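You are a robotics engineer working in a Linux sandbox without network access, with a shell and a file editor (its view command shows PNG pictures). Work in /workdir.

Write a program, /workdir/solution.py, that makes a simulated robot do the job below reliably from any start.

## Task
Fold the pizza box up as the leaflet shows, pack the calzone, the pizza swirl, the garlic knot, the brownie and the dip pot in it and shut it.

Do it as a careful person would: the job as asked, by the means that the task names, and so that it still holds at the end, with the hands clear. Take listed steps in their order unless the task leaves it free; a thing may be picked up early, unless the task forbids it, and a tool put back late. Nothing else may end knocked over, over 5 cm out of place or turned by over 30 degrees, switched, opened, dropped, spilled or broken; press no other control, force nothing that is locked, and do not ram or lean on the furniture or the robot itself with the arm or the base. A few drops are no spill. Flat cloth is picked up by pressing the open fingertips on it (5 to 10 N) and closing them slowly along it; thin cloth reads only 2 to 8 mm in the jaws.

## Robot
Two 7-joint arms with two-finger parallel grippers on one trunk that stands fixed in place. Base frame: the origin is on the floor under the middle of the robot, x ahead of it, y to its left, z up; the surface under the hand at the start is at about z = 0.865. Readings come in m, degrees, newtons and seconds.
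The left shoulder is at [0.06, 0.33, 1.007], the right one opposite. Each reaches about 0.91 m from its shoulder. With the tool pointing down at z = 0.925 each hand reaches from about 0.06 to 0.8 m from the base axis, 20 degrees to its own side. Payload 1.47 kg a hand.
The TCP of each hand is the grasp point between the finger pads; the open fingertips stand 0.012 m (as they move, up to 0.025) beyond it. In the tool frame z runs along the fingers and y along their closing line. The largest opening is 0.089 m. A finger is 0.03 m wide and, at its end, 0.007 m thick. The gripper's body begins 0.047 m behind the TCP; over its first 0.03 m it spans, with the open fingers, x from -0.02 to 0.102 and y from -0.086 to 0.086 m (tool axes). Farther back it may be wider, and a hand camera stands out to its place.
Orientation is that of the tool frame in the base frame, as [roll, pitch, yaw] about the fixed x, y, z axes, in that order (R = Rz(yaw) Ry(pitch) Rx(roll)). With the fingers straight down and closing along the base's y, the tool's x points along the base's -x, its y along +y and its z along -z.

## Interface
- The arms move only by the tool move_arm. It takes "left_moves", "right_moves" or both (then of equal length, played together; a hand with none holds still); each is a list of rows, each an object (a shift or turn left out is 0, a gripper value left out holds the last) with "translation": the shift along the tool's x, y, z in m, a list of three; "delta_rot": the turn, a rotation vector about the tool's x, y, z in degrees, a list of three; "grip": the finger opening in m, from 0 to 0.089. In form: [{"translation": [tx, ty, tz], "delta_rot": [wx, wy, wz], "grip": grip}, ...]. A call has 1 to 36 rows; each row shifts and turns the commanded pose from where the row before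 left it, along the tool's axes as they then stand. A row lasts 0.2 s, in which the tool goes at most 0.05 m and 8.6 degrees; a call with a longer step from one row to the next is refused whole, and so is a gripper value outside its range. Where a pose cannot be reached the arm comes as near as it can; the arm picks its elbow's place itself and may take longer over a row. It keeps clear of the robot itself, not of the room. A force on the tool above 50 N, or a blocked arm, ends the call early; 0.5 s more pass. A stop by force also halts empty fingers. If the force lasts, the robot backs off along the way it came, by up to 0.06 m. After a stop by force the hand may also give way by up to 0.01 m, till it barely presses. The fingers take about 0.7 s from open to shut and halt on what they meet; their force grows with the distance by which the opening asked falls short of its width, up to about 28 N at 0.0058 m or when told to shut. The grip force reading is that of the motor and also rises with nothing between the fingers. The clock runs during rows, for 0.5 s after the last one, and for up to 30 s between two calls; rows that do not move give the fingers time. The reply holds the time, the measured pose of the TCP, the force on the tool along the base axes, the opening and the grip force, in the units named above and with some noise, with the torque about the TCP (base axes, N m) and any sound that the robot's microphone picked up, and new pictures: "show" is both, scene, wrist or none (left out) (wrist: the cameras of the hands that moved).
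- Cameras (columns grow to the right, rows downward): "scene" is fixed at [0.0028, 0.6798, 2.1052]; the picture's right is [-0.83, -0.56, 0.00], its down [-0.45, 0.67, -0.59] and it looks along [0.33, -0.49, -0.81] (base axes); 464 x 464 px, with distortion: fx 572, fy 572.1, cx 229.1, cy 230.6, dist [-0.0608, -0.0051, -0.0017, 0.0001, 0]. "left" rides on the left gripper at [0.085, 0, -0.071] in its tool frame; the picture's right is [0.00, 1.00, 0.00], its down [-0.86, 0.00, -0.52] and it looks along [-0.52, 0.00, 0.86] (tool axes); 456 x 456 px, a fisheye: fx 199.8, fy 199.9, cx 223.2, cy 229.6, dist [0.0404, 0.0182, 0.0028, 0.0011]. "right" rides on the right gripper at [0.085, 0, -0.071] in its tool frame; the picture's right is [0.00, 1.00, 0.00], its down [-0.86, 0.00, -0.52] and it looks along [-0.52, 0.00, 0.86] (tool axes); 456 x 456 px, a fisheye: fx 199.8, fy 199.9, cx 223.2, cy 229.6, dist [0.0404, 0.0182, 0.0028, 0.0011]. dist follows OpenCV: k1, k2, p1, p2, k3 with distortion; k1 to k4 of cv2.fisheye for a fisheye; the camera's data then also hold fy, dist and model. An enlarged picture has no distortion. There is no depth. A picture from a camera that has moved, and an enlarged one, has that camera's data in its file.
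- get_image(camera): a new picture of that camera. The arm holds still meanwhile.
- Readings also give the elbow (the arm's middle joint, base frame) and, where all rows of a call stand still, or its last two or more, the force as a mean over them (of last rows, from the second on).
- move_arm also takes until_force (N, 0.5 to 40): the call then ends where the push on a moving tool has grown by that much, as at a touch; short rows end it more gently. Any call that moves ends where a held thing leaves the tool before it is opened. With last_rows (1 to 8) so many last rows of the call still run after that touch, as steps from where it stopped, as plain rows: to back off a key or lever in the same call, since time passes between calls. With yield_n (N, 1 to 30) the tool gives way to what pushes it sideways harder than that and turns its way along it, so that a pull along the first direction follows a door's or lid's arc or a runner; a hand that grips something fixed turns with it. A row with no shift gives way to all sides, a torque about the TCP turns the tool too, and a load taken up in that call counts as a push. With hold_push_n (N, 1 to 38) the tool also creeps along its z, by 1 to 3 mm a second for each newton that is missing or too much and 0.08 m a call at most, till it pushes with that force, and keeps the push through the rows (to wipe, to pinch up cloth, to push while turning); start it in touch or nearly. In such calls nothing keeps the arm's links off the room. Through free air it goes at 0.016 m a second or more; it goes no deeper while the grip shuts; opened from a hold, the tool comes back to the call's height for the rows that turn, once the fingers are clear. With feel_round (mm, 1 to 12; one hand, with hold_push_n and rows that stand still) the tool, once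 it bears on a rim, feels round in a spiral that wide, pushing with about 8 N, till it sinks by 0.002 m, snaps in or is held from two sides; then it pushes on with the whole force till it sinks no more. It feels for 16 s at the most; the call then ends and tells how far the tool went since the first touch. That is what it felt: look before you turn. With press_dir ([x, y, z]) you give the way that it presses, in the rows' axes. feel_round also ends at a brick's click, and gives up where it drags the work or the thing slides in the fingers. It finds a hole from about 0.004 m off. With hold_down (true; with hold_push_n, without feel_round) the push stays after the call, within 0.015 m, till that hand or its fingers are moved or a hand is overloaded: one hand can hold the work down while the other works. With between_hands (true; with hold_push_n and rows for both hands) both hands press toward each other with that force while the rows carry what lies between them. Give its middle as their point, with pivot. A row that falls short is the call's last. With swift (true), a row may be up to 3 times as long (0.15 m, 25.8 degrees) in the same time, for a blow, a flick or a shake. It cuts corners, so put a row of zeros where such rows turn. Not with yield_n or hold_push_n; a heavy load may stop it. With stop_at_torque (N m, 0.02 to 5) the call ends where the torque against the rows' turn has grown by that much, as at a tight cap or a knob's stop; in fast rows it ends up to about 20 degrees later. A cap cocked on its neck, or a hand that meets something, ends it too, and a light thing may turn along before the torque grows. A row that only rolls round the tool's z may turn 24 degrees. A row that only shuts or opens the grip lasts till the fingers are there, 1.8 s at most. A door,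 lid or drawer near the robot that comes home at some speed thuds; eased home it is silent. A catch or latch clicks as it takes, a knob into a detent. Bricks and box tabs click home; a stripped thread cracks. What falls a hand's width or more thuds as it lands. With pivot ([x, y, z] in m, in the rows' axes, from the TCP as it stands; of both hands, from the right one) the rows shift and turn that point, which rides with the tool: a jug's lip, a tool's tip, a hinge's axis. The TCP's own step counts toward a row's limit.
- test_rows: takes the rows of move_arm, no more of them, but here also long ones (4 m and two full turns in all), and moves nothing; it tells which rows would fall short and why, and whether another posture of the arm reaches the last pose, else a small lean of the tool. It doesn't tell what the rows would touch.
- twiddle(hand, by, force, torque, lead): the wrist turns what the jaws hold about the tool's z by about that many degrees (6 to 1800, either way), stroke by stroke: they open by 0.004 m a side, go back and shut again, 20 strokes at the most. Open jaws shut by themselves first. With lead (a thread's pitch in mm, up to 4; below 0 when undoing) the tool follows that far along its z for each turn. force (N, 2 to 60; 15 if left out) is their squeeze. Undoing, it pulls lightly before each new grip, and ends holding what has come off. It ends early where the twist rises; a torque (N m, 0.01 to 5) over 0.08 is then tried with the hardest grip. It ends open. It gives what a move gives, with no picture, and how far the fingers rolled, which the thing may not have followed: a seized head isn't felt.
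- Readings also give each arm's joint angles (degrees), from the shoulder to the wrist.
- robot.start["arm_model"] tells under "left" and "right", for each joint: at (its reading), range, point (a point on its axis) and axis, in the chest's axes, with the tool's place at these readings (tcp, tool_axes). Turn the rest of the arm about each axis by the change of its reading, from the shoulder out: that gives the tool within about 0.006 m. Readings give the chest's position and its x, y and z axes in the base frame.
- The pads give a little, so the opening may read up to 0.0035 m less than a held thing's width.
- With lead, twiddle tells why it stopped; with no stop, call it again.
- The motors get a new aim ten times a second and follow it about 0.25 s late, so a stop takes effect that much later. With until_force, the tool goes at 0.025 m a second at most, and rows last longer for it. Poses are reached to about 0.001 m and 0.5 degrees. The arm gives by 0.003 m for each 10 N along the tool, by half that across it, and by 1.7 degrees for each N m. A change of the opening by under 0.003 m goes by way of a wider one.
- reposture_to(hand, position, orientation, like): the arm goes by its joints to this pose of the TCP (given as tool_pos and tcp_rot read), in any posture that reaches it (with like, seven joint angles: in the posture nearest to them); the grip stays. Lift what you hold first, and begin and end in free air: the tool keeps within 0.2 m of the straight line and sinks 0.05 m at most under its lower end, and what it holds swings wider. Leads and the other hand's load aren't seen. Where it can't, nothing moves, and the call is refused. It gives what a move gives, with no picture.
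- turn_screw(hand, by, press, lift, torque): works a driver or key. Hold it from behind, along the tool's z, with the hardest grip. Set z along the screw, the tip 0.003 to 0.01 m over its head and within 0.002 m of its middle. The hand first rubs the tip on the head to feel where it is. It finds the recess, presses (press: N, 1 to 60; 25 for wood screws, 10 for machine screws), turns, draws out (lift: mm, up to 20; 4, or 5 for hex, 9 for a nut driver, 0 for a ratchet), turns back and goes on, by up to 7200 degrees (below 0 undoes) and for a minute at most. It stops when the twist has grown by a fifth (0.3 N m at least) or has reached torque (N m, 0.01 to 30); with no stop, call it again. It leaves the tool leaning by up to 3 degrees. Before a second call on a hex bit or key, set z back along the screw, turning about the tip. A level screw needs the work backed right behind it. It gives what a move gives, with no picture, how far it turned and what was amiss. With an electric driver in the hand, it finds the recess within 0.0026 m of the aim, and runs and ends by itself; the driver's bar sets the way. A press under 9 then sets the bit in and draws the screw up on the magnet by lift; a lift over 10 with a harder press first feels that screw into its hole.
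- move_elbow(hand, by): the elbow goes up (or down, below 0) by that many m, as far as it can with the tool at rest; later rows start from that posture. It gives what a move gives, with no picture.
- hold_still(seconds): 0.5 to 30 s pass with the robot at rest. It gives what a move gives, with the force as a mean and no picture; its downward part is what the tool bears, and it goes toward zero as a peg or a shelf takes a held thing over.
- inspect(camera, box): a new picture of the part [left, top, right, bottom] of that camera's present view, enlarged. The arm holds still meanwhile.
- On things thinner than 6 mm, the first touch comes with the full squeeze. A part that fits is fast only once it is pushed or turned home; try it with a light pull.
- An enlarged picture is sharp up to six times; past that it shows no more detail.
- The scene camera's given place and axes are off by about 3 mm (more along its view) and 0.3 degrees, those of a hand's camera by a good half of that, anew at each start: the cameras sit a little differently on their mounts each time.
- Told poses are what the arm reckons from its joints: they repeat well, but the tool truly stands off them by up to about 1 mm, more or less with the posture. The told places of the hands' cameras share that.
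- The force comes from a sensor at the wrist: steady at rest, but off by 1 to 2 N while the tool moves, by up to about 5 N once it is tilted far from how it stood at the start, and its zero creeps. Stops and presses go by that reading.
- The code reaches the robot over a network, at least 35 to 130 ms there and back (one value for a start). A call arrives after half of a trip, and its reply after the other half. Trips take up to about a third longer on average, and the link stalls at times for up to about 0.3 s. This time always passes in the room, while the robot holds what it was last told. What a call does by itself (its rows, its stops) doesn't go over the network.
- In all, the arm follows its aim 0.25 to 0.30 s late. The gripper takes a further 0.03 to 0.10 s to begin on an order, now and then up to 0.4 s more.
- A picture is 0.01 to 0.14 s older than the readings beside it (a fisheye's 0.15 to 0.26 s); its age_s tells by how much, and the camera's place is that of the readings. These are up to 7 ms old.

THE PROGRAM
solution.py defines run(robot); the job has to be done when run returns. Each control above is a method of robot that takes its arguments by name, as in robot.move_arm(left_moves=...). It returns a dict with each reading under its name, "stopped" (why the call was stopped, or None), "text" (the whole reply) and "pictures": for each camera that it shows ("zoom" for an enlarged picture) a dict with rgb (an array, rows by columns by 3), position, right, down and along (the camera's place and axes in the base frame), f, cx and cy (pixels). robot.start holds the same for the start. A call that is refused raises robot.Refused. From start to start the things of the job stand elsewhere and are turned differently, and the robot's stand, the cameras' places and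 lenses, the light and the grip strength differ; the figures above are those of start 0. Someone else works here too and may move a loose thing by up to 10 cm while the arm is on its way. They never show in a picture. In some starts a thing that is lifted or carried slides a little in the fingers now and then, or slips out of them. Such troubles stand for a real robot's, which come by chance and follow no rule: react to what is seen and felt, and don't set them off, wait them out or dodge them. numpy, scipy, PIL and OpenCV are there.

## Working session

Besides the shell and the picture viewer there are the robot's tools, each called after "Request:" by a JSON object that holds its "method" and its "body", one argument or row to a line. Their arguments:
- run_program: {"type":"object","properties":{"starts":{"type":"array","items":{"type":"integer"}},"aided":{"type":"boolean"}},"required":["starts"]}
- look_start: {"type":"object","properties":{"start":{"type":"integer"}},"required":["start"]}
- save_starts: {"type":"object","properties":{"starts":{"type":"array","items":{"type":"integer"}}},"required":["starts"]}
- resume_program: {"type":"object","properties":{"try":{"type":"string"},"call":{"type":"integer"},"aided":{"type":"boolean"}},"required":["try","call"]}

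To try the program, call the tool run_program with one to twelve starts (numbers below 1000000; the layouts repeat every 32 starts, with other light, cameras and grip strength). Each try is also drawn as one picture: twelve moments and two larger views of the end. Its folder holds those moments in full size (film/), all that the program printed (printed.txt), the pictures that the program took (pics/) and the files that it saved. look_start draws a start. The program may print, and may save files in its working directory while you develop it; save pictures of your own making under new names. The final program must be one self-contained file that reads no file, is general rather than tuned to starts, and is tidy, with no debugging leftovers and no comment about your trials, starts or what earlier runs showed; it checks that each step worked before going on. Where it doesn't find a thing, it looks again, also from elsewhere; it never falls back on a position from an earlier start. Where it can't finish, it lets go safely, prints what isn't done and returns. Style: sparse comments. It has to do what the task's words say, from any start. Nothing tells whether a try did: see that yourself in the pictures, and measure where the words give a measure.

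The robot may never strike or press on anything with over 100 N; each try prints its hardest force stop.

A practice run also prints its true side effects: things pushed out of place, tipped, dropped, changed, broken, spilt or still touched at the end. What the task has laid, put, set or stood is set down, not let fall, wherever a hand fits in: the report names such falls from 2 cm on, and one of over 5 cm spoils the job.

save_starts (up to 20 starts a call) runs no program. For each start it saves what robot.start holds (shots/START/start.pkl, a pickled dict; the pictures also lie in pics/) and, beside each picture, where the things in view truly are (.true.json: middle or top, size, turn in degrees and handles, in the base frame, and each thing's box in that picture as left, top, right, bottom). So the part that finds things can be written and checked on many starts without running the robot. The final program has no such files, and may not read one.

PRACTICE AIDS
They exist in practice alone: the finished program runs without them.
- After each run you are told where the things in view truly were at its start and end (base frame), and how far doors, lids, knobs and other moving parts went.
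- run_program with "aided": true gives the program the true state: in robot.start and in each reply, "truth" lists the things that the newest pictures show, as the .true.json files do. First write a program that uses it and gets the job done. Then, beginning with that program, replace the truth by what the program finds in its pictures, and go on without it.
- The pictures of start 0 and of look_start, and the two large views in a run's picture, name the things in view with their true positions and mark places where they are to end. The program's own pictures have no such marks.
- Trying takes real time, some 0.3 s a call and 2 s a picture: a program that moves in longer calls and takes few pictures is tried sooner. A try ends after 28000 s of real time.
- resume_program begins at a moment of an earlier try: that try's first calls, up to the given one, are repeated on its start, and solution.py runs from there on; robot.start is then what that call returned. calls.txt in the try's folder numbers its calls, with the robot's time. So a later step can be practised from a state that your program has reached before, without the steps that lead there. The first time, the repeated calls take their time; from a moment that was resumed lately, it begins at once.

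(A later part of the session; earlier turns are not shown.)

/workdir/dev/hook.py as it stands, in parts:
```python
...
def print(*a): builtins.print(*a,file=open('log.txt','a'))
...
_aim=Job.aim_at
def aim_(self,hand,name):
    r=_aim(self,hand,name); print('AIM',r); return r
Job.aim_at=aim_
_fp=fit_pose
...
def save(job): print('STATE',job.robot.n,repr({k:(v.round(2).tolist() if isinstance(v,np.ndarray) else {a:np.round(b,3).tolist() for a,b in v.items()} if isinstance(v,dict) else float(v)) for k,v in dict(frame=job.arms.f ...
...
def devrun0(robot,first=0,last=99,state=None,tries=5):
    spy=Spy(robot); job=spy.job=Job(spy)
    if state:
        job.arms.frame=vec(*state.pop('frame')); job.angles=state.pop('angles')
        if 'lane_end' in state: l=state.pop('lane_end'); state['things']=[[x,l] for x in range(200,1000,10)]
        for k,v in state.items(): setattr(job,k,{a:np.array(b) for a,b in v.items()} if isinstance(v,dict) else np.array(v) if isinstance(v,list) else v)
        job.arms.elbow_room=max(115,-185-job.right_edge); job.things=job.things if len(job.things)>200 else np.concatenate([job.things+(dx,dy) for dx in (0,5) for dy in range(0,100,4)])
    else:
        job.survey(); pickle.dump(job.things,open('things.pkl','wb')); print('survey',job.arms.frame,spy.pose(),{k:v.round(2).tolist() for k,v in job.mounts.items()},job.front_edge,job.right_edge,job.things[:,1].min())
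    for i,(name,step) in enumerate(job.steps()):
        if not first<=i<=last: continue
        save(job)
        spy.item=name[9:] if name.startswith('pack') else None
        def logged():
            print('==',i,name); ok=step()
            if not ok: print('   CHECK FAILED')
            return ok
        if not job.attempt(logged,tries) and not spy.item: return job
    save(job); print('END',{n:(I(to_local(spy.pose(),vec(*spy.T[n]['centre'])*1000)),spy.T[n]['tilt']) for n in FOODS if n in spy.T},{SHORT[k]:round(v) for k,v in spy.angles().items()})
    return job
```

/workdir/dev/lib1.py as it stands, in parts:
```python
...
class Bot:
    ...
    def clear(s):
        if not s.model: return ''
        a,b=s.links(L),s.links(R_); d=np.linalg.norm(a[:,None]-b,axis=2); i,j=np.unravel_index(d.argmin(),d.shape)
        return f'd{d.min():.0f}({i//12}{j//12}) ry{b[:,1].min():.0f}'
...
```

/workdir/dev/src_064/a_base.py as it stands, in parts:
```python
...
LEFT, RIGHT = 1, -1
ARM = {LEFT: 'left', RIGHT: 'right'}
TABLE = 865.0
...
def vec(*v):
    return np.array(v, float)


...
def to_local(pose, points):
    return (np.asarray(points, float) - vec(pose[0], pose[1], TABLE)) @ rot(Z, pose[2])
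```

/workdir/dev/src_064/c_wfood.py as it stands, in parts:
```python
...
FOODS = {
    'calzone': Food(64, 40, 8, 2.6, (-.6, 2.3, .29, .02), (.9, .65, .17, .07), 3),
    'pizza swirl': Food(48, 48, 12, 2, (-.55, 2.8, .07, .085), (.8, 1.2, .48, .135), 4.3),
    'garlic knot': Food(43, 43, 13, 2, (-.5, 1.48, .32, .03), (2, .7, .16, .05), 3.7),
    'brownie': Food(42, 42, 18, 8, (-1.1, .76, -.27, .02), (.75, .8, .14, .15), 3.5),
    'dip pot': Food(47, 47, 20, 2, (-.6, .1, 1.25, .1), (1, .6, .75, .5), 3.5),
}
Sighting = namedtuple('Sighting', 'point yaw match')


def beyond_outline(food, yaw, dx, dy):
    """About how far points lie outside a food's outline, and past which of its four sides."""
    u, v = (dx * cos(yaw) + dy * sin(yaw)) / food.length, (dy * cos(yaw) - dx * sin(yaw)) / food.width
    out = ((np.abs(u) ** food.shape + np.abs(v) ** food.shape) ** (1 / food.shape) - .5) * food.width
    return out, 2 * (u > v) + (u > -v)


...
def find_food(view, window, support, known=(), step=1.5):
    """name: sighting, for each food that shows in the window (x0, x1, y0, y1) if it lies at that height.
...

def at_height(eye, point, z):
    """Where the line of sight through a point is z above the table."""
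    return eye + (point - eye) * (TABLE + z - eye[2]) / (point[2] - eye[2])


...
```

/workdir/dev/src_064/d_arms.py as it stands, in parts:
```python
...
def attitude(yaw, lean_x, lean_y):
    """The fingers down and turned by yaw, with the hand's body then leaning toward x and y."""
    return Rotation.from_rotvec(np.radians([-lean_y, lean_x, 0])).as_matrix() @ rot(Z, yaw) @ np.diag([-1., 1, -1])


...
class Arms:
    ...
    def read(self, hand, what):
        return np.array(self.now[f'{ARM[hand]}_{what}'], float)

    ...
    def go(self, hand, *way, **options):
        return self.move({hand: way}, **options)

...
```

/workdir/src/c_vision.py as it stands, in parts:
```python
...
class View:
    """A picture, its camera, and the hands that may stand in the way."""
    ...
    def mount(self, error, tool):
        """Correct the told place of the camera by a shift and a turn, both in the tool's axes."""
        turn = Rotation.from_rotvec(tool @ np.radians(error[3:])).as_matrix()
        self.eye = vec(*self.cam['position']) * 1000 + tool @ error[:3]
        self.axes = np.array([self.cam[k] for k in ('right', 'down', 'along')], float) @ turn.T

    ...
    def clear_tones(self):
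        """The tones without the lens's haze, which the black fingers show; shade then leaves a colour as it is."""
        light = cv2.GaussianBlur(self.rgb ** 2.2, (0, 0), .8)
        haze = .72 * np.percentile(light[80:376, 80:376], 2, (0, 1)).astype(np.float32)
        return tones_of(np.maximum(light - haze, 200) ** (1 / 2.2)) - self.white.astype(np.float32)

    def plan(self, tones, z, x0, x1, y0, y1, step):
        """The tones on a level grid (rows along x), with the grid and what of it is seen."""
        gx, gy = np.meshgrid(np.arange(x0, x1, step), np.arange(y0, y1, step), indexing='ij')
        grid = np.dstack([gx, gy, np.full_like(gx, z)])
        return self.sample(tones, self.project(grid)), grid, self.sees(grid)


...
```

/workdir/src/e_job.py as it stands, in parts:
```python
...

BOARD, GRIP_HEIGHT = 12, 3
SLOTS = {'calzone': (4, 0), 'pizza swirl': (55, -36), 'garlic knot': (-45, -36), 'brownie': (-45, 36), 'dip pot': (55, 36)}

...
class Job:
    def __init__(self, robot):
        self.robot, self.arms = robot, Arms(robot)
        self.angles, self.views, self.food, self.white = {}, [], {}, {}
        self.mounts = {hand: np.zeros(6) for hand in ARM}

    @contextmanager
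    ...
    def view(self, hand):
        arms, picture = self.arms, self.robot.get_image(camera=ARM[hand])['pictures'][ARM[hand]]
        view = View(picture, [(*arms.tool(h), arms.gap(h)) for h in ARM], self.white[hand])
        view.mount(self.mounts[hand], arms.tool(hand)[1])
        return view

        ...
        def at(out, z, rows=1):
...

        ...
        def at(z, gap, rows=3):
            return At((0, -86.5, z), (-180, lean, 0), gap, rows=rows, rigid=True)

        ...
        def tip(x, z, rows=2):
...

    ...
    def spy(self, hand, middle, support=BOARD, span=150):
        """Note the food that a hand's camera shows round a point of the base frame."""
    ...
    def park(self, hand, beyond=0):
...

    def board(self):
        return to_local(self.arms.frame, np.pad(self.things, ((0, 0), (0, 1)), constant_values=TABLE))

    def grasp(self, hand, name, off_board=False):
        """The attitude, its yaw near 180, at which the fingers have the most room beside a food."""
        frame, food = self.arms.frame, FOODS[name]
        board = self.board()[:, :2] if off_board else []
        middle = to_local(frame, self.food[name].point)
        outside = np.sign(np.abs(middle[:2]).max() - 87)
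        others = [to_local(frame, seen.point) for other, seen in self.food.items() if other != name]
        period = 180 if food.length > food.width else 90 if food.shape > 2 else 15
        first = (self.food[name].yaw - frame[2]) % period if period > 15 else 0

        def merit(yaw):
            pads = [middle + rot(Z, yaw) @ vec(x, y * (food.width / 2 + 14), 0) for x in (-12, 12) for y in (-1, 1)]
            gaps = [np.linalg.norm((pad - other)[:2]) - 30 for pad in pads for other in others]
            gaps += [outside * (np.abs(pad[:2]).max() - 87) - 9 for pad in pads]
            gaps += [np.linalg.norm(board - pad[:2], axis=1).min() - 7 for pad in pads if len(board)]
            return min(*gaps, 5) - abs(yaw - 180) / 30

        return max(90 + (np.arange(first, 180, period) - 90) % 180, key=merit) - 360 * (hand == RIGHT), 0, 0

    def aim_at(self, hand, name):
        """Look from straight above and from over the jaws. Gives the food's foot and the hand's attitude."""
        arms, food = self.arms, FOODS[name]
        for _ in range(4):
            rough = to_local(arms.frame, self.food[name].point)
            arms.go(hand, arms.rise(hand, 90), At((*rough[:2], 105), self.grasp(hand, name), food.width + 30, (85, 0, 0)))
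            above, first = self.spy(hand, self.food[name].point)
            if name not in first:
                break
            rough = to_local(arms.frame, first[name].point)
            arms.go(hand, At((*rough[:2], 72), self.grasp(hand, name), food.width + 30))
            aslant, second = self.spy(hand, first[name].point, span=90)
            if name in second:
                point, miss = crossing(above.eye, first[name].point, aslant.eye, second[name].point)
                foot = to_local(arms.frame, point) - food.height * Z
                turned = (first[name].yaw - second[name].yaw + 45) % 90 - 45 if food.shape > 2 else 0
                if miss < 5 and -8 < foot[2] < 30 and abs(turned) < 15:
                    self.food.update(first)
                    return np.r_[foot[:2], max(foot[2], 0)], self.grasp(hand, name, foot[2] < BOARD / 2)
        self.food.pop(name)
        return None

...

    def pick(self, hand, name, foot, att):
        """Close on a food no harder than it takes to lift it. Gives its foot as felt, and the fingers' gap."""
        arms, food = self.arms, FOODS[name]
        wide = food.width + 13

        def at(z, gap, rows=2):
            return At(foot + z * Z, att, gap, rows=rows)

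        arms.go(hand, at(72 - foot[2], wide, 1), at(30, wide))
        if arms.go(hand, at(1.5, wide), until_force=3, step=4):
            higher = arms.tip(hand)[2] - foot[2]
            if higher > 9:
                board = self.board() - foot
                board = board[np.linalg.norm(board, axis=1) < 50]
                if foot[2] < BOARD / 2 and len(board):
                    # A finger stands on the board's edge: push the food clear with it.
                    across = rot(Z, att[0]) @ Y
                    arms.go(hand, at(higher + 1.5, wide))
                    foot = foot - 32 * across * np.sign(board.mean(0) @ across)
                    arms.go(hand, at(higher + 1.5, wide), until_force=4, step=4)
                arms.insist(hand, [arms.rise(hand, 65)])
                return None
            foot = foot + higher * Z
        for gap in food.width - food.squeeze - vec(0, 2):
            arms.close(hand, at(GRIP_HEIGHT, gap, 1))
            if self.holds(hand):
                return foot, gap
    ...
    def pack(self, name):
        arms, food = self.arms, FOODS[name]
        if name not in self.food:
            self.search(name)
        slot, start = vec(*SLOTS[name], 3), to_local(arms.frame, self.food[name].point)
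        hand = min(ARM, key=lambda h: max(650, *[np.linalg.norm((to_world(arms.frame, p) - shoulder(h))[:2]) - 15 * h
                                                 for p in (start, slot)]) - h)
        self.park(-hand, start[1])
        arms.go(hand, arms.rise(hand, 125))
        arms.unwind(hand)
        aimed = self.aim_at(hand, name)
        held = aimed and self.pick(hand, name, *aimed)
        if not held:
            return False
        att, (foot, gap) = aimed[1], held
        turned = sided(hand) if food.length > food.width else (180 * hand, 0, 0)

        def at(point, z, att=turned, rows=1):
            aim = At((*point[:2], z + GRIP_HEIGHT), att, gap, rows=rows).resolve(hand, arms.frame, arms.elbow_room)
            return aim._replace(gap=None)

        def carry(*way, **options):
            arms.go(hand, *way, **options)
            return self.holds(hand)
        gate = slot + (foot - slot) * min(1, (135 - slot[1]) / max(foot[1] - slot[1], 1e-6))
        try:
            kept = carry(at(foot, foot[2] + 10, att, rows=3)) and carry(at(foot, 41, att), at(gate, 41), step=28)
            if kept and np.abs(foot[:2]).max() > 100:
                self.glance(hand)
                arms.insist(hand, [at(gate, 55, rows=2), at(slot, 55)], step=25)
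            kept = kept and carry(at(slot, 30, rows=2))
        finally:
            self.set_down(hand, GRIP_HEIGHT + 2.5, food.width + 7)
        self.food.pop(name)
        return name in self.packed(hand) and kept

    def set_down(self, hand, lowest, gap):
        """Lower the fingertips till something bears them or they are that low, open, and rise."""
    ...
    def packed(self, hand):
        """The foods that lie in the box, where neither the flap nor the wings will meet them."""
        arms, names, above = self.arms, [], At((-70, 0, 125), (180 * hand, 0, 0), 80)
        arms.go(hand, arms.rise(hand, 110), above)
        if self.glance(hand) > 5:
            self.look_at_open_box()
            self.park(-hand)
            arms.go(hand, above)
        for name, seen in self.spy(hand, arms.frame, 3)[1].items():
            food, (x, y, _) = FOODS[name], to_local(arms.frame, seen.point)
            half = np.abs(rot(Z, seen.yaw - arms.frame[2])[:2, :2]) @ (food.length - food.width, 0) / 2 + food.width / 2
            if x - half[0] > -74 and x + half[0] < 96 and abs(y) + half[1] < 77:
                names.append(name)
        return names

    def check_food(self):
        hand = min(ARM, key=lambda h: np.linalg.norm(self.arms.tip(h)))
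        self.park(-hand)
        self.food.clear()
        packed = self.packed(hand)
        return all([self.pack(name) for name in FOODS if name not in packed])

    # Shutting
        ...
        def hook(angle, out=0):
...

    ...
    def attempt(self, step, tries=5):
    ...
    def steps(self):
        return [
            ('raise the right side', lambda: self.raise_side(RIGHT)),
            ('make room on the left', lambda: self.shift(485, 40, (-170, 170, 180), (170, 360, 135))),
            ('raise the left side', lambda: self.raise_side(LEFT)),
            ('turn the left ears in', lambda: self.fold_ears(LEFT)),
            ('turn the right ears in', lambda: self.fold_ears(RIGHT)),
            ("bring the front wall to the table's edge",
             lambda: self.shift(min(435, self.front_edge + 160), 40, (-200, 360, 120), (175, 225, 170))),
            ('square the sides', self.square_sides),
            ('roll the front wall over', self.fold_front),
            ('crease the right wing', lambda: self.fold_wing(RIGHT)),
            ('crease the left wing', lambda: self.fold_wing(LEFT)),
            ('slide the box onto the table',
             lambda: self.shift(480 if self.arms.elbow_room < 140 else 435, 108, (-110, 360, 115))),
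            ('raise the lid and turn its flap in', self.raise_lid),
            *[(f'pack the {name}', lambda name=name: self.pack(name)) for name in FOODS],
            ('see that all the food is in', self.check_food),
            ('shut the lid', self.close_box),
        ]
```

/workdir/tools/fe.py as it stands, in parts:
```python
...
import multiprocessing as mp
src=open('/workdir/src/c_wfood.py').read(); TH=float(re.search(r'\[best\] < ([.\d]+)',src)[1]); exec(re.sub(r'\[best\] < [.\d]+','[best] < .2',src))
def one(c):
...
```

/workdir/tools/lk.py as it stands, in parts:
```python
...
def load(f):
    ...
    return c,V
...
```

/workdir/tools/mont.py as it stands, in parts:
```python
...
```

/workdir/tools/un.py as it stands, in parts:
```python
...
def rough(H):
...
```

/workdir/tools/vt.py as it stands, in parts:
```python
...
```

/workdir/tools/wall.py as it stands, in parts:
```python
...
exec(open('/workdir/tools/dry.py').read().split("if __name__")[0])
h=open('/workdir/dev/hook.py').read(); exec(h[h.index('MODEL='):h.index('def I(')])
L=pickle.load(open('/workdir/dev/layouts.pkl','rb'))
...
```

```bash
cd /workdir; for f in runs/067*/log.txt; do echo "${f:9:8} $(grep '^END' $f | sed "s/} {.*//; s/[' ]//g; s/pizzaswirl/s/; s/garlicknot/k/; s/calzone/c/; s/brownie/b/; s/dippot/d/") fails: $(awk '/^== /{s=$2} /CHECK FAILED/{printf "%s ",s} /^EXC/{printf "EXC "}' $f)"; done; grep -h "^LOOK" runs/067*/log.txt | tr -d '[]' | awk '{a=($8<0?-$8:$8); b=($9<0?-$9:$9); if(a>3||b>3||substr($6,2)<.5) print}' | cut -c1-120; grep -v "^#\|^LOOK\|^SPY\|^AIM\|^GLANCE\|^STATE\|^==\|^END\|^survey\|CHECK" runs/067*/log.txt | cut -c1-200 | head
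```

```text
start112 END{c:((3,0,14),0),s:((54,-35,12),0),k:((-44,-38,14),0),b:((-47,34,13),0),d:((54,35,14),0) fails: 
start113 END{c:((3,0,14),0),s:((55,-33,12),0),k:((-46,-36,14),0),b:((-46,36,13),0),d:((53,37,14),0) fails: 
start114 END{c:((4,-2,14),0),s:((57,-35,12),0),k:((-46,-35,14),0),b:((-48,38,13),0),d:((53,38,14),0) fails: 
start115 END{c:((3,1,14),0),s:((53,-34,12),0),k:((-45,-36,14),0),b:((-46,35,13),0),d:((54,37,14),0) fails: 
start116 END{c:((4,3,14),0),s:((54,-35,12),0),k:((-48,-35,14),0),b:((-46,38,13),0),d:((53,37,14),0) fails: 12 
start117 END{c:((4,1,14),0),s:((53,-35,12),0),k:((-44,-35,14),0),b:((-45,37,13),0),d:((54,37,14),0) fails: 
start118 END{c:((3,1,14),0),s:((53,-35,12),0),k:((-46,-36,14),0),b:((-47,37,13),0),d:((54,37,14),0) fails: 9 
start119 END{c:((2,2,14),0),s:((55,-33,12),0),k:((-44,-35,14),0),b:((-46,38,13),0),d:((55,39,14),0) fails: 15 15 15 
start120 END{c:((5,-2,14),0),s:((56,-36,12),0),k:((-46,-36,14),0),b:((-47,37,13),0),d:((54,37,14),0) fails: 
start121 END{c:((4,0,14),0),s:((55,-36,12),0),k:((-45,-38,14),0),b:((-44,34,13),0),d:((56,35,14),0) fails: 
start122 END{c:((2,1,14),0),s:((55,-36,12),0),k:((-44,-37,14),0),b:((-44,38,13),0),d:((54,36,14),0) fails: 
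start123 END{c:((4,1,14),0),s:((57,-35,12),0),k:((-45,-36,14),0),b:((-45,36,13),0),d:((56,37,14),0) fails: 
```

```bash
cd /workdir && grep -v "^STATE" runs/067_start119/log.txt | grep -A52 -m1 "^== 15" | cut -c1-200 | sed 's/ R(-1[0-9],-23[^ ]* / /; s/ L(-[0-9]*,[0-9]*,22[0-9])[^ ]* / /; s/box([-0-9,]*)//'; echo; grep -v "^STATE" runs/067_start116/log.txt | grep -A22 -m1 "^== 12" | cut -c1-200 | sed 's/ R(-1[0-9],-23[^ ]* / /; s/box([-0-9,]*)//'
```

```text
== 15 pack the brownie
#206 t488 R(-9,-236,200)a(-180,0,0)F(0,0,0)g60f0.0  bro(-10,323,22)
#207 t489  bro(-10,323,22)
#208 t491 L(-87,289,105)a(201,0,0)F(0,0,0)g72f0.0  bro(-10,323,22)
SPY 209 bro0.86(1,0) dip0.68(-3,0)
#210 t493 L(-7,324,72)a(203,0,0)F(0,0,0)g72f0.1  bro(-10,323,22)
SPY 211 bro0.89(7,3) dip0.57(-1,1)
AIM (array([ -8.8, 322.7,   1.4]), (np.float64(202.27083333333331), 0, 0))
#212 t494 L(-9,322,31)a(203,0,0)F(0,0,0)g55f0.1  bro(-10,323,22)
#213 t496 L(-9,323,13)a(203,0,0)F(0,0,1)g55f0.1  bro(-10,323,22) !! touch 
#214 t498 L(-9,322,15)a(202,0,0)F(0,0,0)g56f0.1  bro(-10,323,22)
#215 t500 L(-22,353,15)a(202,0,0)F(0,0,0)g55f0.0  bro(-20,347,22)
#216 t501 L(-22,353,64)a(202,0,0)F(0,0,0)g55f0.0  bro(-20,347,22)
   CHECK FAILED
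== 15 pack the brownie
#217 t502 L(-21,353,125)a(202,0,0)F(0,0,0)g55f0.0  bro(-20,347,22)
#218 t503 L(-88,290,106)a(202,0,0)F(0,0,0)g72f0.0  bro(-20,347,22)
SPY 219 bro0.81(0,-2) dip0.66(-4,-1)
#220 t505 L(-20,346,72)a(202,0,0)F(-1,0,0)g72f0.0  bro(-20,347,22)
SPY 221 dip0.99(0,2) bro0.88(5,3)
AIM (array([-20.3, 347. ,   0.8]), (np.float64(202.27083333333331), 0, 0))
#222 t506 L(-21,347,31)a(202,0,0)F(0,0,0)g56f0.1  bro(-20,347,22)
#223 t508 L(-21,347,13)a(202,0,0)F(-1,0,1)g56f0.0  bro(-20,347,22) !! touch 
#224 t509 L(-21,347,14)a(203,0,0)F(0,0,0)g56f0.1  bro(-20,347,22)
#225 t512 L(-32,377,15)a(203,0,0)F(0,0,0)g56f0.2  bro(-30,371,22)
#226 t513 L(-33,377,66)a(203,0,0)F(0,0,0)g55f0.1  bro(-30,371,22)
   CHECK FAILED
== 15 pack the brownie
#227 t514 L(-32,377,125)a(203,0,0)F(-1,0,0)g55f0.1  bro(-30,371,22)
#228 t515 L(-98,314,105)a(203,0,0)F(0,0,0)g72f0.1  bro(-30,371,22)
SPY 229 bro0.83(0,-2) dip0.49(-4,0)
#230 t517 L(-29,369,72)a(204,0,0)F(-1,0,0)g72f0.2  bro(-30,371,22)
SPY 231 bro0.91(6,4)
AIM (array([-30.3, 371.1,   0. ]), (np.float64(203.77083333333331), 0, 0))
#232 t518 L(-31,371,31)a(204,0,0)F(0,0,0)g56f0.0  bro(-30,371,22)
#233 t520 L(-31,371,13)a(204,0,0)F(-1,0,1)g55f0.1  bro(-30,371,22) !! touch 
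#234 t522 L(-31,371,14)a(204,0,0)F(-1,0,0)g56f0.0  bro(-30,371,22)
#235 t524 L(-43,400,14)a(204,0,0)F(0,0,0)g56f0.1  bro(-41,394,22)
#236 t525 L(-43,400,64)a(204,0,0)F(0,0,0)g55f0.1  bro(-41,395,22)
   CHECK FAILED
== 15 pack the brownie
#237 t526 L(-44,400,125)a(204,0,0)F(0,0,0)g56f0.0  bro(-41,395,22)
#238 t527 L(-108,335,104)a(204,0,0)F(-1,0,0)g72f0.0  bro(-41,395,22)
SPY 239 bro0.83(0,-2)
#240 t529 L(-40,393,72)a(203,0,0)F(-1,0,0)g72f0.0  bro(-41,395,22)
SPY 241 bro0.91(3,2)
AIM (array([-40.8, 394.4,   4.1]), (np.float64(202.27083333333331), 0, 0))
#242 t530 L(-40,395,34)a(203,0,0)F(0,0,0)g56f0.1  bro(-41,395,22)
#243 t533 L(-41,394,13)a(203,0,0)F(-1,0,1)g55f0.1  bro(-41,395,22) !! touch 
#244 t534 L(-41,394,16)a(202,0,0)F(-1,0,2)g39f1.2  bro(-41,394,22)
#245 t535 L(-41,394,16)a(202,0,0)F(0,0,2)g39f1.0  bro(-41,394,22)
#246 t536 L(-41,394,16)a(202,0,0)F(0,0,2)g39f2.1  bro(-41,394,22)
#247 t537 L(-42,395,25)a(202,0,0)F(-1,0,0)g39f0.9  bro(-42,395,31)

== 12 pack the calzone
#136 t380 R(-9,-236,200)a(-179,0,0)F(0,0,-1)g60f0.1  cal(-48,167,23)
#137 t383 L(-139,291,186)a(181,0,0)F(0,0,0)g80f0.0  cal(-48,167,23)
SPY 138 dip0.83(1,0) cal0.81(0,-3) gar0.75(1,1) piz0.72(-1,2) bro0.70(-1,3)
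#139 t385 L(-139,291,186)a(181,0,0)F(0,1,0)g80f0.1  cal(-48,167,23)
#140 t386 L(-134,162,106)a(181,0,0)F(0,1,0)g70f0.1  cal(-48,167,23)
SPY 141 dip1.04(1,0) cal0.96(1,-4) bro0.95(1,0) piz0.49(1,0) gar0.47(-3,1)
#142 t388 L(-46,163,73)a(183,0,0)F(0,1,0)g70f0.0  cal(-18,169,23)
SPY 143 cal0.94(-29,-5) bro0.71(3,2)
AIM (array([-46.6, 163.3,  12.2]), (np.float64(182.375), 0, 0))
#144 t389 L(-47,163,43)a(183,0,0)F(0,1,0)g53f0.1  cal(-18,169,23)
#145 t392 L(-47,163,14)a(183,0,0)F(0,1,0)g53f0.0  cal(-18,169,23)
#146 t394 L(-47,163,16)a(183,0,0)F(0,1,0)g37f0.3  cal(-16,165,23) !! stopped in row 2 (left hand): the held thing left the tool
#147 t394 L(-47,163,16)a(183,0,0)F(0,1,0)g37f1.0 R(-9,-236,200)a(-179,0,0)F(0,0,-1)g60f0.0  cal(-16,165,23)
#148 t396 L(-47,163,16)a(183,0,0)F(0,1,0)g37f0.3 R(-9,-236,200)a(-179,0,0)F(0,0,-1)g60f0.0  cal(-16,165,23)
#149 t397 L(-47,163,16)a(183,0,0)F(0,1,0)g37f0.6 R(-9,-236,200)a(-179,0,0)F(0,0,-1)g60f0.1  cal(-16,165,23)
#150 t398 L(-47,163,16)a(183,0,0)F(0,1,0)g37f0.8 R(-9,-236,200)a(-179,0,0)F(0,0,-1)g60f0.1  cal(-16,165,23)
#151 t399 L(-47,163,25)a(183,0,0)F(0,1,0)g37f0.1  cal(-16,165,23)
#152 t400 L(-47,163,25)a(183,0,0)F(0,1,0)g37f0.1 R(-9,-236,200)a(-179,0,0)F(0,0,-1)g60f0.0  cal(-16,165,23)
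#153 t401 L(-47,163,25)a(183,0,0)F(0,1,0)g37f0.1 R(-9,-236,200)a(-179,0,0)F(0,0,0)g60f0.1  cal(-16,165,23)
#154 t402 L(-47,162,16)a(183,0,0)F(0,1,0)g37f0.3  cal(-14,164,23) !! touch 
#155 t405 L(-47,163,77)a(183,0,0)F(0,1,0)g47f0.1  cal(-14,164,23)
#156 t406 L(-69,0,125)a(181,0,0)F(0,1,0)g80f0.0  cal(-14,164,23)
```

```bash
cd /workdir && cat > /tmp/d.py <<'E'
exec(open('/workdir/tools/vt.py').read())
import re,collections,multiprocessing as mp
cv2.setNumThreads(1)
J=[]
for f in sorted(glob.glob('/workdir/runs/06[0-7]*/log.txt')):
    sp=[]
    for l in open(f):
        if l.startswith('== '): name=l.split('pack the ')[-1].strip()
        if l.startswith('SPY'): sp.append(int(l.split()[1]))
        if l.startswith('AIM (') and name in FOODS: J.append((f[:-8],sp[-2],name,float(re.findall(r'-?\d+\.\d*',l)[2])))
def one(j):
    d,n,name,z=j; c=pickle.load(open(f'{d}/spy{n:03d}.pkl','rb')); v=View(c['pic'],c['hands'],c['white']); v.mount(c['mount'],c['hands'][c['hand']==RIGHT][1])
    m=c['a'][0]; F=find_food(v,(m[0]-70,m[0]+70,m[1]-70,m[1]+70),12)
    if name not in F: return None
    p=F[name].point; food=FOODS[name]
    tones,grid,seen=v.plan(v.clear_tones(),TABLE+12,p[0]-60,p[0]+60,p[1]-60,p[1]+60,2)
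    out=beyond_outline(food,F[name].yaw,grid[...,0]-p[0],grid[...,1]-p[1])[0]; ring=seen&(out>6)&(out<16)
    w=cv2.GaussianBlur(tones[...,1],(0,0),1.2)[ring]
    return d[14:],name,z,c['T'][name]['centre'][2]*1000-865,(w>.95).mean(),np.median(w),np.percentile(w,25)
with mp.Pool(2) as p: R=[r for r in p.map(one,J) if r]
print(len(J),len(R))
for n in FOODS:
    Q=[r for r in R if r[1]==n and r[3]>18]; z=np.array([r[2] for r in Q]); print(n,len(Q),'z',np.percentile(z,(0,5,50,95,100)),'share',np.percentile([r[4] for r in Q],(0,5,50)),'median warm',np.percentile([r[5] for r in Q],(0,5,50)))
for r in R:
    if r[3]<18 or r[4]<.75: print(r[0],r[1],np.array(r[2:]))
E
time python3 /tmp/d.py
```

```text
200 200
calzone 38 z [ 1.8   2.58 10.95 12.9  13.  ] share [0.81 0.95 1.  ] median warm [1.25 1.35 1.44]
pizza swirl 39 z [ 4.9   6.03 11.6  14.51 14.7 ] share [0.64 0.85 0.95] median warm [1.01 1.1  1.3 ]
garlic knot 38 z [ 7.3   8.9  11.2  12.92 13.7 ] share [0.95 0.97 1.  ] median warm [1.2  1.25 1.33]
brownie 41 z [ 0.   1.4 11.4 14.5 15.5] share [0.84 0.91 1.  ] median warm [1.18 1.24 1.36]
dip pot 38 z [ 6.4   8.89 11.55 13.5  14.  ] share [0.93 0.96 0.98] median warm [1.25 1.26 1.35]
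060_start49 pizza swirl [ 9.2  21.    0.69  1.01  0.92]
060_start76 pizza swirl [-3.1   9.    0.29  0.54  0.47]
060_start76 pizza swirl [-6.5   9.    0.28  0.52  0.43]
061_start76 pizza swirl [0.   9.   0.29 0.53 0.47]
062_start80 pizza swirl [13.   21.    0.64  1.02  0.91]
066_start104 calzone [ 0.7  11.    0.19  0.62  0.59]
066_start104 calzone [ 0.   11.    0.06  0.61  0.59]
066_start104 garlic knot [ 0.   11.    0.    0.59  0.57]
real	0m16.390s
user	0m30.131s
sys	0m1.255s
```

```bash
cd /workdir && python3 - <<'E'
import glob,re,collections,numpy as np
S=collections.defaultdict(list)
for f in sorted(glob.glob('runs/06[0267]*/log.txt')):
    t=open(f).read()
    if '== 17' not in t: continue
    l=[l for l in t.split('== 17')[1].split('\n') if l.startswith('SPY')]
    if not l: continue
    F=dict(re.findall(r'(\w\w\w)(\d\.\d\d)',l[0]))
    for n in 'cal piz gar bro dip'.split(): S[n].append(float(F.get(n,0)))
for n,v in S.items(): print(n,len(v),np.sort(v)[:6])
E
grep -v "^STATE" runs/067_start118/log.txt | grep -A34 -m1 "^== 9" | cut -c1-150 | sed 's/ R([^ ]* / /'
```

```text
cal 37 [0.69 0.7  0.72 0.72 0.72 0.72]
piz 37 [0.   0.62 0.65 0.67 0.68 0.68]
gar 37 [0.71 0.71 0.71 0.72 0.73 0.73]
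bro 37 [0.74 0.76 0.76 0.76 0.76 0.76]
dip 37 [0.77 0.77 0.77 0.77 0.78 0.78]
== 9 crease the left wing
#103 t289 L(203,145,20)a(270,-6,0)F(0,0,0)g0 box(0,-1,0)
#104 t290 box(0,-1,0)
#105 t291 L(201,145,6)a(270,-6,0)F(0,0,-1)g0 box(0,-1,0)
#106 t293 L(202,145,0)a(270,-6,0)F(0,0,0)g0 box(0,-1,0) !! touch 
#107 t299 L(206,124,24)a(271,-6,-1)F(-2,17,5)g0 Lw37 box(2,0,-1)
#108 t305 L(201,65,11)a(270,-6,0)F(0,0,0)g0 Lw36 box(3,1,-2) d135(55)
#109 t314 L(201,65,11)a(270,-6,0)F(0,0,0)g0 Lw36 box(3,1,-2) d135(55)
#110 t320 L(202,121,69)a(270,-6,0)F(0,0,0)g0 Lw36 box(3,1,-2)
#111 t321 Lw36 box(2,3,-2)
#112 t324 L(110,115,164)a(270,0,4)F(0,0,0)g0 Lw36 box(2,3,-2)
LOOK 114 [ 404.3 -168.4   -1.6] m0.64 err [0.3 0.6 0.4] Lw39/36
   CHECK FAILED
== 9 crease the left wing
#115 t327 L(202,144,19)a(268,-6,0)F(0,0,0)g0 Lw36 box(0,-1,0)
#116 t329 Lw36 box(1,-1,0)
#117 t330 L(201,144,5)a(268,-6,0)F(0,0,0)g0 Lw36 box(1,-1,0)
#118 t332 L(201,144,0)a(268,-6,0)F(0,0,0)g0 Lw36 box(1,-1,0) !! touch 
#119 t338 L(202,111,23)a(268,-6,0)F(0,3,-2)g0 Lw69 box(1,-1,0)
#120 t344 L(203,67,14)a(268,-6,0)F(0,4,2)g0 Lw158 box(1,-1,0) d132(55)
#121 t352 L(203,66,14)a(268,-6,0)F(1,3,2)g0 Lw159 box(1,-1,0) d132(55)
#122 t357 L(201,122,68)a(268,-6,0)F(0,0,-2)g0 box(1,-1,0)
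#123 t358 box(1,-1,0)
#124 t361 L(110,115,165)a(268,0,4)F(0,0,0)g0 box(1,-1,0)
LOOK 126 [ 403.9 -168.9   -1.8] m0.62 err [-1.1  0.1  0.2] Lw96/95
== 10 slide the box onto the table
#127 t366 L(-30,230,200)a(268,0,10)F(-1,0,-1)g0 box(1,0,0)
#128 t368 box(1,1,0)
#129 t375 box(2,0,0)
#130 t377 box(2,0,0)
#131 t381 L(20,115,164)a(270,0,4)F(0,0,0)g0 box(2,0,0)
LOOK 133 [ 436.3 -174.1   -0.3] m0.64 err [-0.7  0.9 -0.3] 
== 11 raise the lid and turn its flap in
#134 t386 L(10,36,11)a(269,0,22)F(0,0,0)g0 box(1,-1,0)
#135 t387 L(9,37,8)a(269,-1,23)F(1,-2,17)g0 box(1,-1,0)
```

```bash
cd /workdir && cp -r src dev/src_067 && python3 - <<'E'
def rep(a,b):
    global s
    assert s.count(a)==1,(s.count(a),a)
    s=s.replace(a,b)
p='src/c_wfood.py'; s=open(p).read()
rep('''def at_height(eye, point, z):
''','''def board_round(view, food, sighting):
    """Whether a food lies on the serving board, and the points near it that have the board's colour."""
    x, y, _ = sighting.point
    tones, grid, seen = view.plan(view.clear_tones(), TABLE + BOARD, x - 60, x + 60, y - 60, y + 60, 2)
    out = beyond_outline(food, sighting.yaw, grid[..., 0] - x, grid[..., 1] - y)[0]
    warm, near = cv2.GaussianBlur(tones[..., 1], (0, 0), 1.2) > .9, seen & (out > 6)
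    return warm[near & (out < 16)].mean() > .47, grid[warm & near & (out < 28)]


def at_height(eye, point, z):
''')
rep('''Sighting = namedtuple('Sighting', 'point yaw match')
''','''Sighting = namedtuple('Sighting', 'point yaw match')
BOARD, CARD = 12, 3
''')
open(p,'w').write(s)
p='src/e_job.py'; s=open(p).read()
rep("BOARD, GRIP_HEIGHT = 12, 3\n","GRIP_HEIGHT = 3\n")
rep("""        self.mounts = {hand: np.zeros(6) for hand in ARM}
""","""        self.mounts, self.missing = {hand: np.zeros(6) for hand in ARM}, list(FOODS)
""")
rep('''    def board(self):
        return to_local(self.arms.frame, np.pad(self.things, ((0, 0), (0, 1)), constant_values=TABLE))

    def grasp(self, hand, name, off_board=False):
''','''    def grasp(self, hand, name, edge=()):
''')
rep("""        board = self.board()[:, :2] if off_board else []
""","")
rep("""            gaps += [np.linalg.norm(board - pad[:2], axis=1).min() - 7 for pad in pads if len(board)]
""","""            gaps += [np.linalg.norm((edge - pad)[:, :2], axis=1).min() - 7 for pad in pads if len(edge)]
""")
rep('''        """Look from straight above and from over the jaws. Gives the food's foot and the hand's attitude."""
''','''        """Look from straight above and from over the jaws, till both agree.

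        Gives the food's foot, and the points of the board's edge if it lies beside that.
        """
''')
rep("""                foot = to_local(arms.frame, point) - food.height * Z
                turned = (first[name].yaw - second[name].yaw + 45) % 90 - 45 if food.shape > 2 else 0
                if miss < 5 and -8 < foot[2] < 30 and abs(turned) < 15:
                    self.food.update(first)
                    return np.r_[foot[:2], max(foot[2], 0)], self.grasp(hand, name, foot[2] < BOARD / 2)
""","""                height = point[2] - TABLE - food.height
                turned = (first[name].yaw - second[name].yaw + 45) % 90 - 45 if food.shape > 2 else 0
                if miss < 5 and -10 < height < 30 and abs(turned) < 15:
                    self.food.update(first)
                    on_board, board = board_round(above, food, first[name])
                    support = CARD if np.abs(rough[:2]).max() < 87 else BOARD * on_board
                    middle = at_height(above.eye, point, max(support, height - 5) + food.height)
                    return to_local(arms.frame, middle) - food.height * Z, () if support else to_local(arms.frame, board)
""")
rep('''    def pick(self, hand, name, foot, att):
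''','''    def pick(self, hand, name, foot, att, edge):
''')
rep("""        arms.go(hand, at(72 - foot[2], wide, 1), at(30, wide))
""","""        arms.go(hand, at(72 - foot[2], wide, 1), at(30 if np.abs(foot[:2]).max() > 150 else 56, wide))
""")
rep("""                board = self.board() - foot
                board = board[np.linalg.norm(board, axis=1) < 50]
                if foot[2] < BOARD / 2 and len(board):
""","""                if len(edge) and higher < BOARD + 4:
""")
rep("np.sign(board.mean(0) @ across)","np.sign((edge.mean(0) - foot) @ across)")
rep("""        held = aimed and self.pick(hand, name, *aimed)
        if not held:
            return False
        att, (foot, gap) = aimed[1], held
""","""        if not aimed:
            return False
        foot, edge = aimed
        att = self.grasp(hand, name, edge)
        held = self.pick(hand, name, foot, att, edge)
        if not held:
            return False
        foot, gap = held
""")
rep("vec(*SLOTS[name], 3)","vec(*SLOTS[name], CARD)")
rep("self.set_down(hand, GRIP_HEIGHT + 2.5, food.width + 7)","self.set_down(hand, CARD + GRIP_HEIGHT - .5, food.width + 7)")
rep("self.spy(hand, arms.frame, 3)","self.spy(hand, arms.frame, CARD)")
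rep('''    def check_food(self):
        hand = min(ARM, key=lambda h: np.linalg.norm(self.arms.tip(h)))
        self.park(-hand)
        self.food.clear()
        packed = self.packed(hand)
        return all([self.pack(name) for name in FOODS if name not in packed])
''','''    def pack_all(self):
        """Pack what is missing and count it. A food that can't be picked waits till the others are out of its way."""
        for name in self.missing:
            self.attempt(lambda: self.pack(name), 4)
        hand = min(ARM, key=lambda h: np.linalg.norm(self.arms.tip(h)))
        self.park(-hand)
        self.food.clear()
        packed = self.packed(hand)
        self.missing = [name for name in FOODS if name not in packed]
        if self.missing:
            print('Not in the box yet:', ', '.join(self.missing))
        return not self.missing
''')
rep("""            *[(f'pack the {name}', lambda name=name: self.pack(name)) for name in FOODS],
            ('see that all the food is in', self.check_food),
""","""            ('pack the food', self.pack_all),
""")
open(p,'w').write(s)
p='dev/hook.py'; s=open(p).read()
rep("""    r=_aim(self,hand,name); print('AIM',r); return r
""","""    r=_aim(self,hand,name); print('AIM',r and (r[0],len(r[1]))); return r
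_pack=Job.pack
def pack_(self,name):
    self.robot.item=name; save(self); print('==',12+list(FOODS).index(name),'pack the',name); ok=_pack(self,name)
    if not ok: print('   CHECK FAILED')
    return ok
Job.pack=pack_
""")
rep("        spy.item=name[9:] if name.startswith('pack') else None\n","        spy.item=None\n")
rep("print('==',i,name); ok","print('==',{12:17,13:18}.get(i,i),name); ok")
rep(" and not spy.item: return job",": return job")
open(p,'w').write(s)
E
sed -n '/def grasp/,/def set_down/p' src/e_job.py; sed -i 's/    return d\[14:\],name,z,c\[.T.\]\[name\]\[.centre.\]\[2\]\*1000-865,(w>.95).mean(),np.median(w),np.percentile(w,25)/    ob,pts=board_round(v,food,F[name]); tz=c["T"][name]["centre"][2]*1000-865\n    if ob!=(tz>18): print("WRONG",d,n)\n    if not ob: print(d[14:],name,len(pts),len(pts) and pts.mean(0)-p)\n    return d[14:],name,z,tz,(w>.9).mean(),np.median(w),np.percentile(w,25)/' /tmp/d.py; python3 /tmp/d.py
```

```text
    def grasp(self, hand, name, edge=()):
        """The attitude, its yaw near 180, at which the fingers have the most room beside a food."""
        frame, food = self.arms.frame, FOODS[name]
        middle = to_local(frame, self.food[name].point)
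        outside = np.sign(np.abs(middle[:2]).max() - 87)
        others = [to_local(frame, seen.point) for other, seen in self.food.items() if other != name]
        period = 180 if food.length > food.width else 90 if food.shape > 2 else 15
        first = (self.food[name].yaw - frame[2]) % period if period > 15 else 0

        def merit(yaw):
            pads = [middle + rot(Z, yaw) @ vec(x, y * (food.width / 2 + 14), 0) for x in (-12, 12) for y in (-1, 1)]
            gaps = [np.linalg.norm((pad - other)[:2]) - 30 for pad in pads for other in others]
            gaps += [outside * (np.abs(pad[:2]).max() - 87) - 9 for pad in pads]
            gaps += [np.linalg.norm((edge - pad)[:, :2], axis=1).min() - 7 for pad in pads if len(edge)]
            return min(*gaps, 5) - abs(yaw - 180) / 30

        return max(90 + (np.arange(first, 180, period) - 90) % 180, key=merit) - 360 * (hand == RIGHT), 0, 0

    def aim_at(self, hand, name):
        """Look from straight above and from over the jaws, till both agree.

        Gives the food's foot, and the points of the board's edge if it lies beside that.
        """
        arms, food = self.arms, FOODS[name]
        for _ in range(4):
            rough = to_local(arms.frame, self.food[name].point)
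            arms.go(hand, arms.rise(hand, 90), At((*rough[:2], 105), self.grasp(hand, name), food.width + 30, (85, 0, 0)))
            above, first = self.spy(hand, self.food[name].point)
            if name not in first:
                break
            rough = to_local(arms.frame, first[name].point)
            arms.go(hand, At((*rough[:2], 72), self.grasp(hand, name), food.width + 30))
            aslant, second = self.spy(hand, first[name].point, span=90)
            if name in second:
                point, miss = crossing(above.eye, first[name].point, aslant.eye, second[name].point)
                height = point[2] - TABLE - food.height
                turned = (first[name].yaw - second[name].yaw + 45) % 90 - 45 if food.shape > 2 else 0
                if miss < 5 and -10 < height < 30 and abs(turned) < 15:
                    self.food.update(first)
                    on_board, board = board_round(above, food, first[name])
                    support = CARD if np.abs(rough[:2]).max() < 87 else BOARD * on_board
                    middle = at_height(above.eye, point, max(support, height - 5) + food.height)
                    return to_local(arms.frame, middle) - food.height * Z, () if support else to_local(arms.frame, board)
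        self.food.pop(name)
        return None

    def holds(self, hand):
        """Whether the fingers squeeze something; a weak reading is taken again."""
        forces = [self.arms.read(hand, 'finger_force')]
        while len(forces) < 3 and np.mean(forces) < .8:
            self.arms.wait(.5)
            forces.append(self.arms.read(hand, 'finger_force'))
        return np.mean(forces) > .35

    def pick(self, hand, name, foot, att, edge):
        """Close on a food no harder than it takes to lift it. Gives its foot as felt, and the fingers' gap."""
        arms, food = self.arms, FOODS[name]
        wide = food.width + 13

        def at(z, gap, rows=2):
            return At(foot + z * Z, att, gap, rows=rows)

        arms.go(hand, at(72 - foot[2], wide, 1), at(30 if np.abs(foot[:2]).max() > 150 else 56, wide))
        if arms.go(hand, at(1.5, wide), until_force=3, step=4):
            higher = arms.tip(hand)[2] - foot[2]
            if higher > 9:
                if len(edge) and higher < BOARD + 4:
                    # A finger stands on the board's edge: push the food clear with it.
                    across = rot(Z, att[0]) @ Y
                    arms.go(hand, at(higher + 1.5, wide))
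                    foot = foot - 32 * across * np.sign((edge.mean(0) - foot) @ across)
                    arms.go(hand, at(higher + 1.5, wide), until_force=4, step=4)
                arms.insist(hand, [arms.rise(hand, 65)])
                return None
            foot = foot + higher * Z
        for gap in food.width - food.squeeze - vec(0, 2):
            arms.close(hand, at(GRIP_HEIGHT, gap, 1))
            if self.holds(hand):
                return foot, gap
            arms.insist(hand, [at(GRIP_HEIGHT + 1, wide)])
        arms.go(hand, at(65, wide))
        return None

    def pack(self, name):
        arms, food = self.arms, FOODS[name]
        if name not in self.food:
            self.search(name)
        slot, start = vec(*SLOTS[name], CARD), to_local(arms.frame, self.food[name].point)
        hand = min(ARM, key=lambda h: max(650, *[np.linalg.norm((to_world(arms.frame, p) - shoulder(h))[:2]) - 15 * h
                                                 for p in (start, slot)]) - h)
        self.park(-hand, start[1])
        arms.go(hand, arms.rise(hand, 125))
        arms.unwind(hand)
        aimed = self.aim_at(hand, name)
        if not aimed:
            return False
        foot, edge = aimed
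        att = self.grasp(hand, name, edge)
        held = self.pick(hand, name, foot, att, edge)
        if not held:
            return False
        foot, gap = held
        turned = sided(hand) if food.length > food.width else (180 * hand, 0, 0)

        def at(point, z, att=turned, rows=1):
            aim = At((*point[:2], z + GRIP_HEIGHT), att, gap, rows=rows).resolve(hand, arms.frame, arms.elbow_room)
            return aim._replace(gap=None)

        def carry(*way, **options):
            arms.go(hand, *way, **options)
            return self.holds(hand)

        gate = slot + (foot - slot) * min(1, (135 - slot[1]) / max(foot[1] - slot[1], 1e-6))
        try:
            kept = carry(at(foot, foot[2] + 10, att, rows=3)) and carry(at(foot, 41, att), at(gate, 41), step=28)
            if kept and np.abs(foot[:2]).max() > 100:
                self.glance(hand)
                arms.insist(hand, [at(gate, 55, rows=2), at(slot, 55)], step=25)
            kept = kept and carry(at(slot, 30, rows=2))
        finally:
            self.set_down(hand, CARD + GRIP_HEIGHT - .5, food.width + 7)
        self.food.pop(name)
        return name in self.packed(hand) and kept

    def set_down(self, hand, lowest, gap):
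060_start76 pizza swirl 454 [ -8.71  34.29 -12.  ]
060_start76 pizza swirl 450 [ -8.62  34.35 -12.  ]
061_start76 pizza swirl 452 [ -8.92  34.29 -12.  ]
066_start104 calzone 404 [17.83 44.04 -8.  ]
066_start104 calzone 165 [12.44 49.65 -8.  ]
066_start104 garlic knot 0 0
200 200
calzone 38 z [ 1.8   2.58 10.95 12.9  13.  ] share [0.84 0.96 1.  ] median warm [1.25 1.35 1.44]
pizza swirl 39 z [ 4.9   6.03 11.6  14.51 14.7 ] share [0.79 0.89 0.96] median warm [1.01 1.1  1.3 ]
garlic knot 38 z [ 7.3   8.9  11.2  12.92 13.7 ] share [0.99 1.   1.  ] median warm [1.2  1.25 1.33]
brownie 41 z [ 0.   1.4 11.4 14.5 15.5] share [0.86 0.94 1.  ] median warm [1.18 1.24 1.36]
dip pot 38 z [ 6.4   8.89 11.55 13.5  14.  ] share [0.96 0.97 0.99] median warm [1.25 1.26 1.35]
060_start76 pizza swirl [-3.1   9.    0.29  0.54  0.47]
060_start76 pizza swirl [-6.5   9.    0.29  0.52  0.43]
061_start76 pizza swirl [0.   9.   0.29 0.53 0.47]
066_start104 calzone [ 0.7  11.    0.2   0.62  0.59]
066_start104 calzone [ 0.   11.    0.06  0.61  0.59]
066_start104 garlic knot [ 0.   11.    0.    0.59  0.57]
```

```bash
cd /workdir && sed -i 's/if miss < 5 and -10 < height < 30/if miss < 5 and -15 < height < 30/' src/e_job.py && ./mk final && cp solution.py /tmp/final_check.py && ./mk 'devrun(robot)' && python3 - <<'E'
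import ast,builtins
t=ast.parse(open('/tmp/final_check.py').read())
stored={n.id for n in ast.walk(t) if isinstance(n,ast.Name) and isinstance(n.ctx,ast.Store)}|{n.name for n in ast.walk(t) if isinstance(n,(ast.FunctionDef,ast.ClassDef))}|{a.arg for n in ast.walk(t) if isinstance(n,ast.arguments) for a in n.args+n.kwonlyargs+[x for x in (n.vararg,n.kwarg) if x]}|{(a.asname or a.name) for n in ast.walk(t) if isinstance(n,(ast.Import,ast.ImportFrom)) for a in n.names}|{n.name for n in ast.walk(t) if isinstance(n,ast.ExceptHandler)}
loaded={n.id for n in ast.walk(t) if isinstance(n,ast.Name) and isinstance(n.ctx,ast.Load)}; attrs={n.attr for n in ast.walk(t) if isinstance(n,ast.Attribute)}
print('undefined',loaded-stored-set(dir(builtins))); print('unused',stored-loaded-attrs)
E
```

```text
undefined set()
unused {'run', '__init__', '_'}
```

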